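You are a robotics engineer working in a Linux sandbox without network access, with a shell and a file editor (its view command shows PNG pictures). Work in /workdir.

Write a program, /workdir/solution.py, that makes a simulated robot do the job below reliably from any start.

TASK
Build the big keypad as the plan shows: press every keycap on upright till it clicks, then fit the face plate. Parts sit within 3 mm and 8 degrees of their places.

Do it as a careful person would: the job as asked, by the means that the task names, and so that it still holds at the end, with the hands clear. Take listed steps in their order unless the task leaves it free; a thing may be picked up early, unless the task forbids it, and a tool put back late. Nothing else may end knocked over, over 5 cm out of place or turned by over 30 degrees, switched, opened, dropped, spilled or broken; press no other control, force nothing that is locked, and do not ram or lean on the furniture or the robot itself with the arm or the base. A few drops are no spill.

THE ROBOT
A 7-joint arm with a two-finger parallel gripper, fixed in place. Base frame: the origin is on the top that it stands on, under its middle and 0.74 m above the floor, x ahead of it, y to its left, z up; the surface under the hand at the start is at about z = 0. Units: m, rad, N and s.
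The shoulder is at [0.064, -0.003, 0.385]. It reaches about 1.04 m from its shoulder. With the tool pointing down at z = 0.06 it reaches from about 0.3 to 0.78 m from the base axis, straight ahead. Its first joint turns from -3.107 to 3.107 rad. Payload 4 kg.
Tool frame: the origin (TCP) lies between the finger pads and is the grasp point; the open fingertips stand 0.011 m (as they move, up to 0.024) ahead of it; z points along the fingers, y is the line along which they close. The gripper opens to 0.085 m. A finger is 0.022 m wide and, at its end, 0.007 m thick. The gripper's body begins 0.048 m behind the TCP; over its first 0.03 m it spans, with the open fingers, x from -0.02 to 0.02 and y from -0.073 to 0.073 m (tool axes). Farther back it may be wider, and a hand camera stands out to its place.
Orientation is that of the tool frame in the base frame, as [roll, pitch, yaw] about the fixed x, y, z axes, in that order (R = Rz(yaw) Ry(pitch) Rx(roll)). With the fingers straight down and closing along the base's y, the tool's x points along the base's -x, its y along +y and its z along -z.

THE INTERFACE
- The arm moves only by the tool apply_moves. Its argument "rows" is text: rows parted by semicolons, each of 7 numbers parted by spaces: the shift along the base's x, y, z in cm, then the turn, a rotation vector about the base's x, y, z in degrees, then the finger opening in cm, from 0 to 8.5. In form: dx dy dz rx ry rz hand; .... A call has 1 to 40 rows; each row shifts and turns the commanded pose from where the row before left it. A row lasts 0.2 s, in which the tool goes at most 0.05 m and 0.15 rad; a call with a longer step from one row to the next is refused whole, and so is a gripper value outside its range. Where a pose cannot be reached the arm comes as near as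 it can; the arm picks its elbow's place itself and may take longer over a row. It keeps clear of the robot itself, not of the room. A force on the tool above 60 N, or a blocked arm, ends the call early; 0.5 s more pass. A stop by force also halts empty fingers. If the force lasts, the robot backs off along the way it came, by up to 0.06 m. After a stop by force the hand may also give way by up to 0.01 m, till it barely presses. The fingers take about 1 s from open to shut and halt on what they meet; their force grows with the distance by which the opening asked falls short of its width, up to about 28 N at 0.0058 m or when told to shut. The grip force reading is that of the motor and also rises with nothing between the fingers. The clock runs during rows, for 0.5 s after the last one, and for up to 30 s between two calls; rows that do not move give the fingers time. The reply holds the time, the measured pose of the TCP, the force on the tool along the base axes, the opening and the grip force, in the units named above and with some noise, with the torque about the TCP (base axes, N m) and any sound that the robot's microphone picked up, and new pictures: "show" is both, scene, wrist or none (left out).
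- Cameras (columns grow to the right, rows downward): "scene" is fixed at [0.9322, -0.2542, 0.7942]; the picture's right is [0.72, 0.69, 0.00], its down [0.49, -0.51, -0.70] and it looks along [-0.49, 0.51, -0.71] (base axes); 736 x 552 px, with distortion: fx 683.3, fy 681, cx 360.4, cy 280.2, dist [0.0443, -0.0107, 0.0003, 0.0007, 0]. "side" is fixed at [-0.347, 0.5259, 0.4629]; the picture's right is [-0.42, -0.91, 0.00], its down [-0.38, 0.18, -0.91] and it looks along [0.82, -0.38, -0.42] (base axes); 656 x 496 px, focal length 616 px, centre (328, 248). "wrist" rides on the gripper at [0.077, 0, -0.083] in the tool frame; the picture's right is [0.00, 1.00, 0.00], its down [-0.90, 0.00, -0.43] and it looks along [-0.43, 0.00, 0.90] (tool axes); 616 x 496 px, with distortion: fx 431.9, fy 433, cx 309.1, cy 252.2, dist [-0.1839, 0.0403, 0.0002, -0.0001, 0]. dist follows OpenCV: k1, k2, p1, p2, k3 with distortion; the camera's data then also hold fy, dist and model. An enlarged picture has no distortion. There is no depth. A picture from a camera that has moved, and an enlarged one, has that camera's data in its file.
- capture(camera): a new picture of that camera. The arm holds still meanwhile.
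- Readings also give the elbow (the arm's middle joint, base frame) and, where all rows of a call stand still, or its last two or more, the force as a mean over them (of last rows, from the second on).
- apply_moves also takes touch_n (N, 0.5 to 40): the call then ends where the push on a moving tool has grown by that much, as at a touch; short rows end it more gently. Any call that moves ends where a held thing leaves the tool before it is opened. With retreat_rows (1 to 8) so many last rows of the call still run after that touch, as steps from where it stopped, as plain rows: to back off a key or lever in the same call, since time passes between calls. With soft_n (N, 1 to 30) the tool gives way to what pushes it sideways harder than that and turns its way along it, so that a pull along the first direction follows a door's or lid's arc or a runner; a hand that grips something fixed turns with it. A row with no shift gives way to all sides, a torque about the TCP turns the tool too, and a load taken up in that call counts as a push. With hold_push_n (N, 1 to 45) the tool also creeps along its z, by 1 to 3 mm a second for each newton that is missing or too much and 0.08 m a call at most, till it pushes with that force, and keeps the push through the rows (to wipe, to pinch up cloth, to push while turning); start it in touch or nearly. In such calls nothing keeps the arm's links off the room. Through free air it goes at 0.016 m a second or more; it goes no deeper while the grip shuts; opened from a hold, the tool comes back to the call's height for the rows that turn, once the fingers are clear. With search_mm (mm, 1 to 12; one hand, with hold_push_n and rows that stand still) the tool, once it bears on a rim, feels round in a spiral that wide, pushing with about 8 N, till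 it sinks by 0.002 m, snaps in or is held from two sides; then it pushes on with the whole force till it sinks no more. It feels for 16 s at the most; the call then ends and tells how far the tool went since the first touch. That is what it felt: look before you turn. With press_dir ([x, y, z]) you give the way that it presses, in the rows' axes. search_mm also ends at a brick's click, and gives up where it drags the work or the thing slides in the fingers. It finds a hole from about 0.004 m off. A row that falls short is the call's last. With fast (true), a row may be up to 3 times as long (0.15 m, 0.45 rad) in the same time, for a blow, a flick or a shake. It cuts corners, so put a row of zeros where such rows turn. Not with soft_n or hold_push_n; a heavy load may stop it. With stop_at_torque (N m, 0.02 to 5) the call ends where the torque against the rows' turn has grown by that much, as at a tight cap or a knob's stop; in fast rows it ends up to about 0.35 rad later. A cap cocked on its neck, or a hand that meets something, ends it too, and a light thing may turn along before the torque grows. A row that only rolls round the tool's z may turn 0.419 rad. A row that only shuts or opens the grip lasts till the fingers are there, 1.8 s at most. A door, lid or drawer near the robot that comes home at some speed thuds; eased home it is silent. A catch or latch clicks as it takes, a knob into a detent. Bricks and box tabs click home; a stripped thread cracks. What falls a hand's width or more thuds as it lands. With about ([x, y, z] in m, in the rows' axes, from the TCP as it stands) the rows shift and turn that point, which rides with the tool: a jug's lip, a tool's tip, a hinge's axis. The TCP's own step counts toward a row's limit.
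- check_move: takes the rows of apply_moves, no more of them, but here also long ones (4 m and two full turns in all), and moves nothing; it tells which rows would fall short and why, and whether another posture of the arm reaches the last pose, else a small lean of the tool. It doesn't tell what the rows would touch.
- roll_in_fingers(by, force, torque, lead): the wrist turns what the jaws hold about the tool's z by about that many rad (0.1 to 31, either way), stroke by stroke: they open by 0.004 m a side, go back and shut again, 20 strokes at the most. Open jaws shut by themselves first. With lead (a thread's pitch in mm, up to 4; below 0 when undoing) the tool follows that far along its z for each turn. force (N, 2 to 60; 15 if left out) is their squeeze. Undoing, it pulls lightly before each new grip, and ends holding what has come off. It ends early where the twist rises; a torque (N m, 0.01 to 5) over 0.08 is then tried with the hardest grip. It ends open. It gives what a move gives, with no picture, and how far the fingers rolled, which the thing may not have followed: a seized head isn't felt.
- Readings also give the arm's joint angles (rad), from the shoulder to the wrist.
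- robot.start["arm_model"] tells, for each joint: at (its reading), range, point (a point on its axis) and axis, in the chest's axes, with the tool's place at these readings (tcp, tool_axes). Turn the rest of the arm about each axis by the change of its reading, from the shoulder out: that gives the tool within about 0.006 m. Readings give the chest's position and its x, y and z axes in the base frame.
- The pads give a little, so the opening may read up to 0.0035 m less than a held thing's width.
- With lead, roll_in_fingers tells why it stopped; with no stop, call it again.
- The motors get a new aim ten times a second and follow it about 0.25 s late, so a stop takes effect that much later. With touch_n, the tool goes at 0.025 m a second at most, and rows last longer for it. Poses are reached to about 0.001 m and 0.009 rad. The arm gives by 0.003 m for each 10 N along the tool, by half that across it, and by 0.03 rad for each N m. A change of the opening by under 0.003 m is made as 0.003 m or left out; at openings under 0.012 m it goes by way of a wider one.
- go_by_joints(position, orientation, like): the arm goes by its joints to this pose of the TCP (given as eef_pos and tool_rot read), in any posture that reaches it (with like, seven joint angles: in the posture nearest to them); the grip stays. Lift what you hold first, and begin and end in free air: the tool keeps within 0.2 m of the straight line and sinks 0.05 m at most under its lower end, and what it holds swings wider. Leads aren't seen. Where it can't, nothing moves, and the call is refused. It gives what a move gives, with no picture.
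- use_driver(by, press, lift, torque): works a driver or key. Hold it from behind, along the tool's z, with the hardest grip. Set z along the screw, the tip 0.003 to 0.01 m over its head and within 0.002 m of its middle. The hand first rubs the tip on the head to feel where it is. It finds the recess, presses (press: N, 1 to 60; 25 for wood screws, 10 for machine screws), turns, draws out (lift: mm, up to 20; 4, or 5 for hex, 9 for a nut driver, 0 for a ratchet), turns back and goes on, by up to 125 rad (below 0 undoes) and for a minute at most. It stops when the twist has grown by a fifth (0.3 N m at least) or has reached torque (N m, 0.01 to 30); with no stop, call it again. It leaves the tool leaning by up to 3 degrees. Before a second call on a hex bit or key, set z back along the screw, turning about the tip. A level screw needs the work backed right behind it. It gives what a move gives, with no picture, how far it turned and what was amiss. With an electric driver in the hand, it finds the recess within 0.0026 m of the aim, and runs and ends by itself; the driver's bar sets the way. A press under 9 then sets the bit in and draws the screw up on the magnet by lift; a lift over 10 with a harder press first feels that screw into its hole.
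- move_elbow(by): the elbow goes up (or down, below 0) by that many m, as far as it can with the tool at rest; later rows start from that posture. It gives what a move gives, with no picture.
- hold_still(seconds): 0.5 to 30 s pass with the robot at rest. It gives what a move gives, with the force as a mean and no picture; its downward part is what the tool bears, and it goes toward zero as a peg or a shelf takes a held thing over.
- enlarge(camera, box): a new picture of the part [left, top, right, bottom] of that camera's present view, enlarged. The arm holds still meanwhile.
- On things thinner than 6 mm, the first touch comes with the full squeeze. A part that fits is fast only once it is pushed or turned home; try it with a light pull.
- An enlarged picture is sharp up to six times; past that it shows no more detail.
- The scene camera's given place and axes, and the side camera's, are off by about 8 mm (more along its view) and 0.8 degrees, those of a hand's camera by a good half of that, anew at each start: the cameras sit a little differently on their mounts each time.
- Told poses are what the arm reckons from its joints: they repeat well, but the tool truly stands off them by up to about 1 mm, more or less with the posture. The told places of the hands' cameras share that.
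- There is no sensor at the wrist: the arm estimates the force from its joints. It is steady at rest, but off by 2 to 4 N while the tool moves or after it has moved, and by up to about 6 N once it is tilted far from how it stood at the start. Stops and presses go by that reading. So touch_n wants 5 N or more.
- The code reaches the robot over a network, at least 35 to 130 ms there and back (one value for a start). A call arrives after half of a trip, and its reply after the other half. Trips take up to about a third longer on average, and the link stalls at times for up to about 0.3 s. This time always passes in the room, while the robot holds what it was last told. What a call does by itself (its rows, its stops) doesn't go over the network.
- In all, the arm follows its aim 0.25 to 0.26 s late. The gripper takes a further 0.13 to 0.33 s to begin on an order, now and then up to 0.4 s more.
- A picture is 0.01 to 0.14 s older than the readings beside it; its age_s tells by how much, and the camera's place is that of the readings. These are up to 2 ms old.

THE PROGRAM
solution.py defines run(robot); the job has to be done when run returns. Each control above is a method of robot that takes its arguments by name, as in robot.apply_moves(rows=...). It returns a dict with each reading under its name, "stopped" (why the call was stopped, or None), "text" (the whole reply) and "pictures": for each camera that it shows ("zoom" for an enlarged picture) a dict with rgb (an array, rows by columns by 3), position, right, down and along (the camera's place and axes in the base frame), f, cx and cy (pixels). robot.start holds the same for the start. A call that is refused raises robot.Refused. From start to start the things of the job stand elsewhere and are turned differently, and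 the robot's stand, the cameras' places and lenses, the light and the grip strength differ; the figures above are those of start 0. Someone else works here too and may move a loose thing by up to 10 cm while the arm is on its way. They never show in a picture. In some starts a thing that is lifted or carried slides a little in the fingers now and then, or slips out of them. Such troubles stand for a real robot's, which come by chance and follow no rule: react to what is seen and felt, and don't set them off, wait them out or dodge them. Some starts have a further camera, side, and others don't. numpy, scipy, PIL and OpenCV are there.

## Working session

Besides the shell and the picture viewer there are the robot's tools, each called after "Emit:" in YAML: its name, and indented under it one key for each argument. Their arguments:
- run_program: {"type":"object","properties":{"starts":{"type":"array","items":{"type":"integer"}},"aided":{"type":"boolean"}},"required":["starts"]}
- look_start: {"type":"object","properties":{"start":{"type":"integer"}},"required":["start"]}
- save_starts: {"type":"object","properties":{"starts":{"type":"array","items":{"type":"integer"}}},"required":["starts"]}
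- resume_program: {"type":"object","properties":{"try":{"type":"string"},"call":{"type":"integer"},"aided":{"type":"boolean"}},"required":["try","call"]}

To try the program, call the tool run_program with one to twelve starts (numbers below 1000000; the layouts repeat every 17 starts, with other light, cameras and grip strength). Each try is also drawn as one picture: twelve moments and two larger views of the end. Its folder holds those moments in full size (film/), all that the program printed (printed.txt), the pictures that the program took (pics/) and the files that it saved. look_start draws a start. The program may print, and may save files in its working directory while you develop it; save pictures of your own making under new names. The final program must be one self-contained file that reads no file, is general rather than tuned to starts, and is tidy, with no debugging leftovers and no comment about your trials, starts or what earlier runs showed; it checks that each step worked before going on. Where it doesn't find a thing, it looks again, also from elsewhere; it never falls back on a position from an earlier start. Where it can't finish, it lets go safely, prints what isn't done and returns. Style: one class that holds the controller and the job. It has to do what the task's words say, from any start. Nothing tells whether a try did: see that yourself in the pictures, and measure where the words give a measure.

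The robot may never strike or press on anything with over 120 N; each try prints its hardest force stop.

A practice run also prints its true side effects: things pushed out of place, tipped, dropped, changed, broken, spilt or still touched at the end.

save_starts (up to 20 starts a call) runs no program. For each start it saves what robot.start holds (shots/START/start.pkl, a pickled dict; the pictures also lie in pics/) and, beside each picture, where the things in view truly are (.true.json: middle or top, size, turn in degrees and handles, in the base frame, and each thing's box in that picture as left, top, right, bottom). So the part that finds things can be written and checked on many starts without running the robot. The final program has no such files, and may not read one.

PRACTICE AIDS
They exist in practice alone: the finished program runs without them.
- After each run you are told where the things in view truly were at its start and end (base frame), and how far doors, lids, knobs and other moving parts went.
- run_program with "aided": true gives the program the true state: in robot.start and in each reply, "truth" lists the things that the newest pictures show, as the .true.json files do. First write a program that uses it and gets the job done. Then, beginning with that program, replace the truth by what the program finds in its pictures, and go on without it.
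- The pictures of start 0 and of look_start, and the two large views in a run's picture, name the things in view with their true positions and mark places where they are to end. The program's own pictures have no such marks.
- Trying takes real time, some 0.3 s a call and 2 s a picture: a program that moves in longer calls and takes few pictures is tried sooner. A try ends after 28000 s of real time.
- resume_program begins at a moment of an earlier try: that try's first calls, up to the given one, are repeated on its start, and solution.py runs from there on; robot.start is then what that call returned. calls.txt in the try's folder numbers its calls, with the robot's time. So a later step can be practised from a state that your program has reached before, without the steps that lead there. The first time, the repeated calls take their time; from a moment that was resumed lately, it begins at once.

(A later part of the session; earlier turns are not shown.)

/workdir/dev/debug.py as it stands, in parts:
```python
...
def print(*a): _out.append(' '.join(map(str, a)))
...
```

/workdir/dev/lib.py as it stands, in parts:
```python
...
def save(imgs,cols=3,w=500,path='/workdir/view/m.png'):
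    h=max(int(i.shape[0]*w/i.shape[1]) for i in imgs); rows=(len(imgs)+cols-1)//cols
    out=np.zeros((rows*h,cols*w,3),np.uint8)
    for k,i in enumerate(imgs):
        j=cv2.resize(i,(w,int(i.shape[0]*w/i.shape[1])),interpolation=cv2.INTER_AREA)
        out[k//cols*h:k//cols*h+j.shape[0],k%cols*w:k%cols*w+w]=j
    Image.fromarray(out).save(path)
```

Emit:
run_program:
  starts: [412,413,414,415,416]

```text
start 412: the program ran to its end; ended at 488 s after 349 calls; force stops 0; side effects: none; picture: runs/028_start412/film.png
truly, at the start (base frame, m): face plate middle [0.722, 0.324, 0.018], turned 1.0 degrees; number keycap middle [0.09, 0.239, 0.012], turned 8.0 degrees; clear keycap middle [0.15, 0.239, 0.012], turned -5.0 degrees; number keycap middle [0.21, 0.239, 0.012], turned 84.0 degrees; number keycap middle [0.27, 0.239, 0.012], turned -12.0 degrees; number keycap middle [0.09, 0.311, 0.012], turned -6.0 degrees; number keycap middle [0.15, 0.311, 0.012], turned -88.0 degrees; confirm keycap middle [0.21, 0.311, 0.012], turned 4.0 degrees; number keycap middle [0.27, 0.311, 0.012], turned 14.0 degrees; number keycap middle [0.634, 0.187, 0.012], turned -6.0 degrees; number keycap middle [0.692, 0.174, 0.012], turned -153.0 degrees; cancel keycap middle [0.754, 0.189, 0.012], turned -2.0 degrees; number keycap middle [0.821, 0.171, 0.012], turned -22.0 degrees; small keycap tray middle [0.18, 0.275, 0.006], turned 0.0 degrees; switch board middle [0.45, 0.27, 0.029], turned 0.0 degrees; keypad plan middle [0.413, 0.57, 0.133], turned 0.0 degrees
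truly, at the end (base frame, m): face plate middle [0.45, 0.269, 0.052], turned 0.0 degrees; number keycap middle [0.386, 0.207, 0.042], turned 0.0 degrees; clear keycap middle [0.512, 0.249, 0.042], turned 1.0 degrees; number keycap middle [0.428, 0.291, 0.042], turned 0.0 degrees; number keycap middle [0.47, 0.207, 0.042], turned 0.0 degrees; number keycap middle [0.386, 0.249, 0.042], turned 0.0 degrees; number keycap middle [0.386, 0.291, 0.042], turned 0.0 degrees; confirm keycap middle [0.512, 0.207, 0.042], turned 0.0 degrees; number keycap middle [0.47, 0.249, 0.042], turned 0.0 degrees; number keycap middle [0.47, 0.291, 0.042], turned 0.0 degrees; number keycap middle [0.428, 0.207, 0.042], turned 0.0 degrees; cancel keycap middle [0.512, 0.291, 0.042], turned 0.0 degrees; number keycap middle [0.428, 0.249, 0.042], turned 0.0 degrees; switch board middle [0.449, 0.269, 0.029], turned 0.0 degrees; small keycap tray middle [0.18, 0.275, 0.006], turned 0.0 degrees; keypad plan middle [0.413, 0.57, 0.133], turned 0.0 degrees
The keypad is built.

start 413: the program ran to its end; ended at 480 s after 337 calls; force stops 0; side effects: none; picture: runs/028_start413/film.png
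truly, at the start (base frame, m): face plate middle [0.72, 0.339, 0.018], turned 0.0 degrees; number keycap middle [0.09, 0.239, 0.012], turned 8.0 degrees; clear keycap middle [0.15, 0.239, 0.012], turned -5.0 degrees; number keycap middle [0.21, 0.239, 0.012], turned 84.0 degrees; number keycap middle [0.27, 0.239, 0.012], turned -12.0 degrees; number keycap middle [0.09, 0.311, 0.012], turned -6.0 degrees; number keycap middle [0.15, 0.311, 0.012], turned -88.0 degrees; confirm keycap middle [0.21, 0.311, 0.012], turned 4.0 degrees; number keycap middle [0.27, 0.311, 0.012], turned 14.0 degrees; number keycap middle [0.63, 0.203, 0.012], turned -7.0 degrees; number keycap middle [0.69, 0.203, 0.012], turned 6.0 degrees; cancel keycap middle [0.75, 0.203, 0.012], turned -3.0 degrees; number keycap middle [0.877, 0.267, 0.008], turned -173.0 degrees; small keycap tray middle [0.18, 0.275, 0.006], turned 0.0 degrees; switch board middle [0.45, 0.27, 0.029], turned 0.0 degrees; keypad plan middle [0.451, 0.563, 0.133], turned 0.0 degrees
truly, at the end (base frame, m): face plate middle [0.45, 0.269, 0.052], turned 0.0 degrees; number keycap middle [0.387, 0.208, 0.042], turned 1.0 degrees; clear keycap middle [0.513, 0.249, 0.042], turned -1.0 degrees; number keycap middle [0.429, 0.292, 0.042], turned 0.0 degrees; number keycap middle [0.471, 0.208, 0.042], turned 0.0 degrees; number keycap middle [0.387, 0.25, 0.042], turned 0.0 degrees; number keycap middle [0.387, 0.292, 0.042], turned 0.0 degrees; confirm keycap middle [0.513, 0.207, 0.042], turned 0.0 degrees; number keycap middle [0.471, 0.25, 0.042], turned 0.0 degrees; number keycap middle [0.471, 0.292, 0.042], turned -1.0 degrees; number keycap middle [0.429, 0.208, 0.042], turned 1.0 degrees; cancel keycap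 middle [0.513, 0.291, 0.042], turned 0.0 degrees; number keycap middle [0.429, 0.25, 0.042], turned 0.0 degrees; switch board middle [0.45, 0.27, 0.029], turned 0.0 degrees; small keycap tray middle [0.18, 0.275, 0.006], turned 0.0 degrees; keypad plan middle [0.451, 0.563, 0.133], turned 0.0 degrees
The keypad is built.

start 414: the program ran to its end; ended at 468 s after 334 calls; force stops 0; side effects: none; picture: runs/028_start414/film.png
truly, at the start (base frame, m): face plate middle [0.72, 0.339, 0.018], turned 0.0 degrees; number keycap middle [0.09, 0.239, 0.012], turned 8.0 degrees; clear keycap middle [0.15, 0.239, 0.012], turned -5.0 degrees; number keycap middle [0.21, 0.239, 0.012], turned 84.0 degrees; number keycap middle [0.27, 0.239, 0.012], turned -12.0 degrees; number keycap middle [0.09, 0.311, 0.012], turned -6.0 degrees; number keycap middle [0.15, 0.311, 0.012], turned -88.0 degrees; confirm keycap middle [0.21, 0.311, 0.012], turned 4.0 degrees; number keycap middle [0.27, 0.311, 0.012], turned 14.0 degrees; number keycap middle [0.63, 0.203, 0.012], turned -7.0 degrees; number keycap middle [0.69, 0.203, 0.012], turned 6.0 degrees; cancel keycap middle [0.75, 0.203, 0.012], turned -3.0 degrees; number keycap middle [0.854, 0.145, 0.008], turned 123.0 degrees; switch board middle [0.45, 0.27, 0.029], turned 0.0 degrees; keypad plan middle [0.45, 0.57, 0.133], turned 0.0 degrees; small keycap tray middle [0.18, 0.275, 0.006], turned 0.0 degrees
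truly, at the end (base frame, m): face plate middle [0.45, 0.268, 0.052], turned 0.0 degrees; number keycap middle [0.388, 0.207, 0.042], turned 0.0 degrees; clear keycap middle [0.513, 0.249, 0.042], turned 0.0 degrees; number keycap middle [0.429, 0.291, 0.042], turned 1.0 degrees; number keycap middle [0.472, 0.207, 0.042], turned 0.0 degrees; number keycap middle [0.387, 0.249, 0.042], turned 0.0 degrees; number keycap middle [0.387, 0.291, 0.042], turned 1.0 degrees; confirm keycap middle [0.514, 0.207, 0.042], turned 0.0 degrees; number keycap middle [0.471, 0.249, 0.042], turned 0.0 degrees; number keycap middle [0.471, 0.291, 0.042], turned 0.0 degrees; number keycap middle [0.43, 0.207, 0.042], turned 1.0 degrees; cancel keycap middle [0.513, 0.291, 0.042], turned 0.0 degrees; number keycap middle [0.429, 0.249, 0.042], turned 0.0 degrees; switch board middle [0.45, 0.269, 0.029], turned 0.0 degrees; small keycap tray middle [0.18, 0.275, 0.006], turned 0.0 degrees; keypad plan middle [0.45, 0.57, 0.133], turned 0.0 degrees
The keypad is built.

start 415: the program ran to its end; ended at 477 s after 342 calls; force stops 0; side effects: none; picture: runs/028_start415/film.png
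truly, at the start (base frame, m): face plate middle [0.714, 0.333, 0.018], turned -3.0 degrees; number keycap middle [0.09, 0.239, 0.012], turned 8.0 degrees; clear keycap middle [0.15, 0.239, 0.012], turned -5.0 degrees; number keycap middle [0.21, 0.239, 0.012], turned 84.0 degrees; number keycap middle [0.27, 0.239, 0.012], turned -12.0 degrees; number keycap middle [0.09, 0.311, 0.012], turned -6.0 degrees; number keycap middle [0.15, 0.311, 0.012], turned -88.0 degrees; confirm keycap middle [0.21, 0.311, 0.012], turned 4.0 degrees; number keycap middle [0.27, 0.311, 0.012], turned 14.0 degrees; number keycap middle [0.616, 0.203, 0.012], turned -10.0 degrees; number keycap middle [0.676, 0.199, 0.012], turned 3.0 degrees; cancel keycap middle [0.723, 0.189, 0.012], turned -117.0 degrees; number keycap middle [0.796, 0.192, 0.012], turned 90.0 degrees; switch board middle [0.45, 0.27, 0.029], turned 0.0 degrees
truly, at the end (base frame, m): face plate middle [0.45, 0.269, 0.052], turned 0.0 degrees; number keycap middle [0.387, 0.207, 0.042], turned 0.0 degrees; clear keycap middle [0.513, 0.249, 0.042], turned 1.0 degrees; number keycap middle [0.429, 0.291, 0.042], turned 0.0 degrees; number keycap middle [0.471, 0.207, 0.042], turned 1.0 degrees; number keycap middle [0.387, 0.249, 0.042], turned 0.0 degrees; number keycap middle [0.387, 0.291, 0.042], turned 1.0 degrees; confirm keycap middle [0.513, 0.207, 0.042], turned 0.0 degrees; number keycap middle [0.471, 0.249, 0.042], turned 0.0 degrees; number keycap middle [0.471, 0.291, 0.042], turned 0.0 degrees; number keycap middle [0.429, 0.207, 0.042], turned 0.0 degrees; cancel keycap middle [0.513, 0.291, 0.042], turned 0.0 degrees; number keycap middle [0.429, 0.249, 0.042], turned 0.0 degrees; switch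 board middle [0.45, 0.269, 0.029], turned 0.0 degrees; small keycap tray middle [0.18, 0.275, 0.006], turned 0.0 degrees; keypad plan middle [0.455, 0.57, 0.133], turned 0.0 degrees
The keypad is built.

start 416: the program ran to its end; ended at 464 s after 329 calls; force stops 0; side effects: none; picture: runs/028_start416/film.png
truly, at the start (base frame, m): face plate middle [0.709, 0.333, 0.018], turned 2.0 degrees; number keycap middle [0.09, 0.239, 0.012], turned 8.0 degrees; clear keycap middle [0.15, 0.239, 0.012], turned -5.0 degrees; number keycap middle [0.21, 0.239, 0.012], turned 84.0 degrees; number keycap middle [0.27, 0.239, 0.012], turned -12.0 degrees; number keycap middle [0.09, 0.311, 0.012], turned -6.0 degrees; number keycap middle [0.15, 0.311, 0.012], turned -88.0 degrees; confirm keycap middle [0.21, 0.311, 0.012], turned 4.0 degrees; number keycap middle [0.27, 0.311, 0.012], turned 14.0 degrees; number keycap middle [0.623, 0.194, 0.012], turned -5.0 degrees; number keycap middle [0.683, 0.196, 0.012], turned 8.0 degrees; cancel keycap middle [0.743, 0.198, 0.012], turned -1.0 degrees; number keycap middle [0.818, 0.194, 0.012], turned -19.0 degrees; keypad plan middle [0.432, 0.564, 0.133], turned 1.0 degrees; switch board middle [0.45, 0.27, 0.029], turned 0.0 degrees; small keycap tray middle [0.18, 0.275, 0.006], turned 0.0 degrees
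truly, at the end (base frame, m): face plate middle [0.45, 0.269, 0.052], turned 0.0 degrees; number keycap middle [0.386, 0.208, 0.042], turned 0.0 degrees; clear keycap middle [0.513, 0.249, 0.042], turned 0.0 degrees; number keycap middle [0.429, 0.292, 0.042], turned 0.0 degrees; number keycap middle [0.47, 0.207, 0.042], turned 0.0 degrees; number keycap middle [0.387, 0.25, 0.042], turned 0.0 degrees; number keycap middle [0.387, 0.292, 0.042], turned 0.0 degrees; confirm keycap middle [0.512, 0.207, 0.042], turned 0.0 degrees; number keycap middle [0.471, 0.249, 0.042], turned 0.0 degrees; number keycap middle [0.471, 0.291, 0.042], turned -1.0 degrees; number keycap middle [0.428, 0.208, 0.042], turned 0.0 degrees; cancel keycap middle [0.513, 0.291, 0.042], turned 0.0 degrees; number keycap middle [0.429, 0.25, 0.042], turned 0.0 degrees; switch board middle [0.45, 0.269, 0.029], turned 0.0 degrees; small keycap tray middle [0.18, 0.275, 0.006], turned 0.0 degrees; keypad plan middle [0.432, 0.564, 0.133], turned 1.0 degrees
The keypad is built.
```

```bash
cd /workdir/runs; cmp /workdir/solution.py 028_start416/solution.py && echo "solution.py is the file that was run"; python3 - <<'EOF'
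from PIL import Image
import glob
out=Image.new('RGB',(5*310,250))
for i,d in enumerate(sorted(glob.glob('028_*'))):
    fs=[f for f in sorted(glob.glob(d+'/pics/*.png'),key=lambda p:int(p.split('/')[-1].split('_')[0])) if '/000_' not in f]
    print(d[-3:],''.join({'wrist':'w','zoom':'z','scene':'S','side':'D'}[f.split('_')[-1][:-4]] for f in fs))
    out.paste(Image.open(fs[-1]).convert('RGB').resize((310,250),Image.LANCZOS),(i*310,0))
out.save('/workdir/view/ends_028.png')
EOF
```

```text
solution.py is the file that was run
412 Swwwwwwwwzwzwzzwzzzwzzzwzzzwzzwzzzwzzzwzzzwzzzwzzwzzzwzzwzwwwwww
413 Swwwwwwwwzwzzwzzwzzzwzzzwzzzwzzzwzzzwzzzwzzzwzzzwzzzwzzwzwwwwww
414 Swwwwwwwwzwzzwzzwzzzwzzzwzzzwzzzwzzwzzzwzzzwzzwzzzwzzwzwwwwww
415 Swwwwwwwwzwzzzwzzzwzzzwzzwzzzwzzzwzzzwzzzwzzwzzzwzzzwzzwzwwwwww
416 Swwwwwwwwzwzzzwzzzwzzwzzzwzzzwzzwzzzwzzzwzzzwzzwzzwzzwzwwwwww
```

View /workdir/view/ends_028.png

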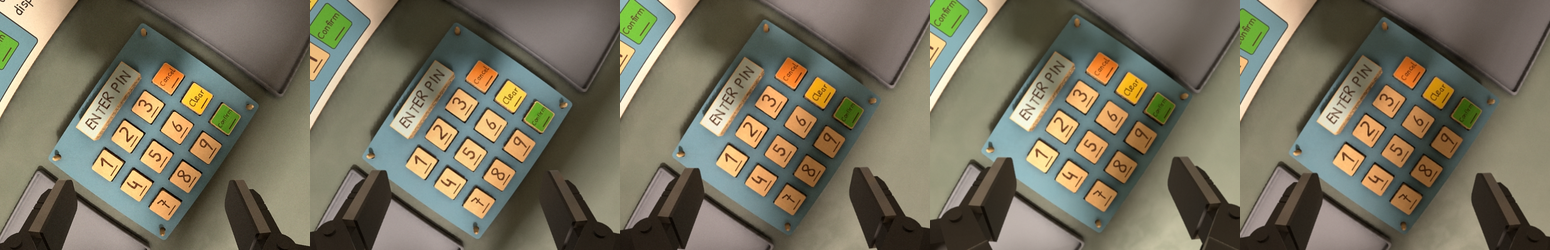

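```bash
cd /workdir/runs; python3 - <<'EOF'
import glob
from PIL import Image
out=Image.new('RGB',(4*300,2*242))
for r,d in enumerate(('028_start412','027_start404')):
    T=[l.split() for l in open(d+'/calls.txt')]
    fs=[f for f in sorted(glob.glob(d+'/pics/*.png'),key=lambda p:int(p.split('/')[-1].split('_')[0])) if '/000_' not in f]
    s=''.join({'wrist':'w','zoom':'z','scene':'S','side':'D'}[f.split('_')[-1][:-4]] for f in fs)
    k=s.index('zwzwzz'); n=[i for i,t in enumerate(T) if t[3] in('capture','enlarge')][k]
    print(d,' '.join('%s:%s(%.1f)'%(b[0],b[3][:5],float(b[1])-float(a[1])) for a,b in zip(T[n-1:n+12],T[n:n+13])))
    for c,f in enumerate([fs[7]]+fs[k:k+3]): out.paste(Image.open(f).convert('RGB').resize((300,242),Image.LANCZOS),(c*300,r*242))
out.save('/workdir/view/m.png')
EOF
```

```text
028_start412 33:enlar(0.1) 34:apply(2.9) 35:apply(1.6) 36:apply(1.3) 37:apply(1.5) 38:apply(1.0) 39:check(0.0) 40:apply(2.0) 41:captu(0.0) 42:check(7.0) 43:apply(2.8) 44:enlar(0.0) 45:apply(3.0)
027_start404 66:enlar(0.1) 67:apply(3.0) 68:apply(1.6) 69:apply(1.6) 70:apply(1.5) 71:apply(1.2) 72:move_(1.5) 73:check(0.1) 74:apply(2.4) 75:captu(0.1) 76:check(5.9) 77:apply(3.1) 78:enlar(0.2)
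```

View /workdir/view/m.png

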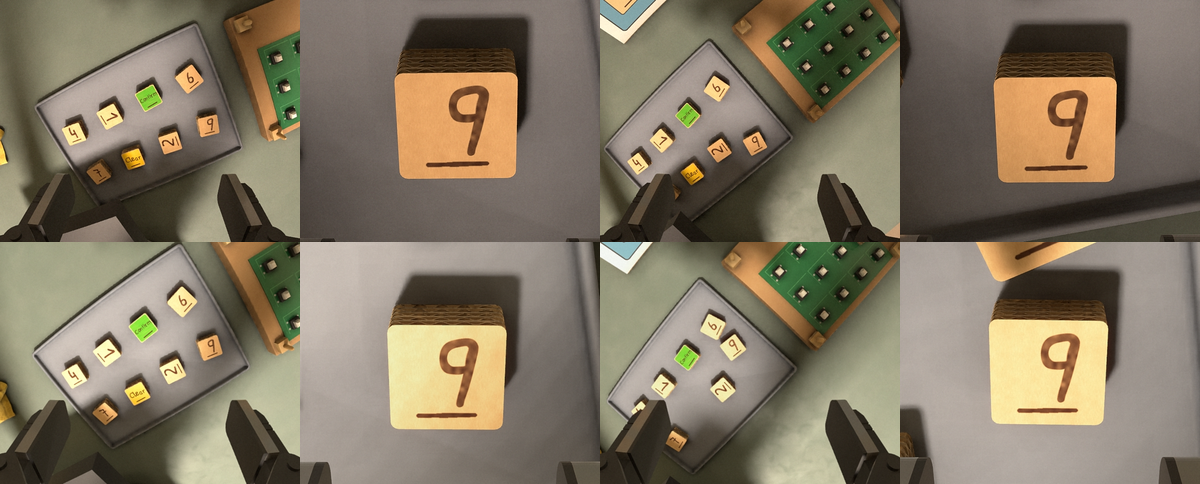

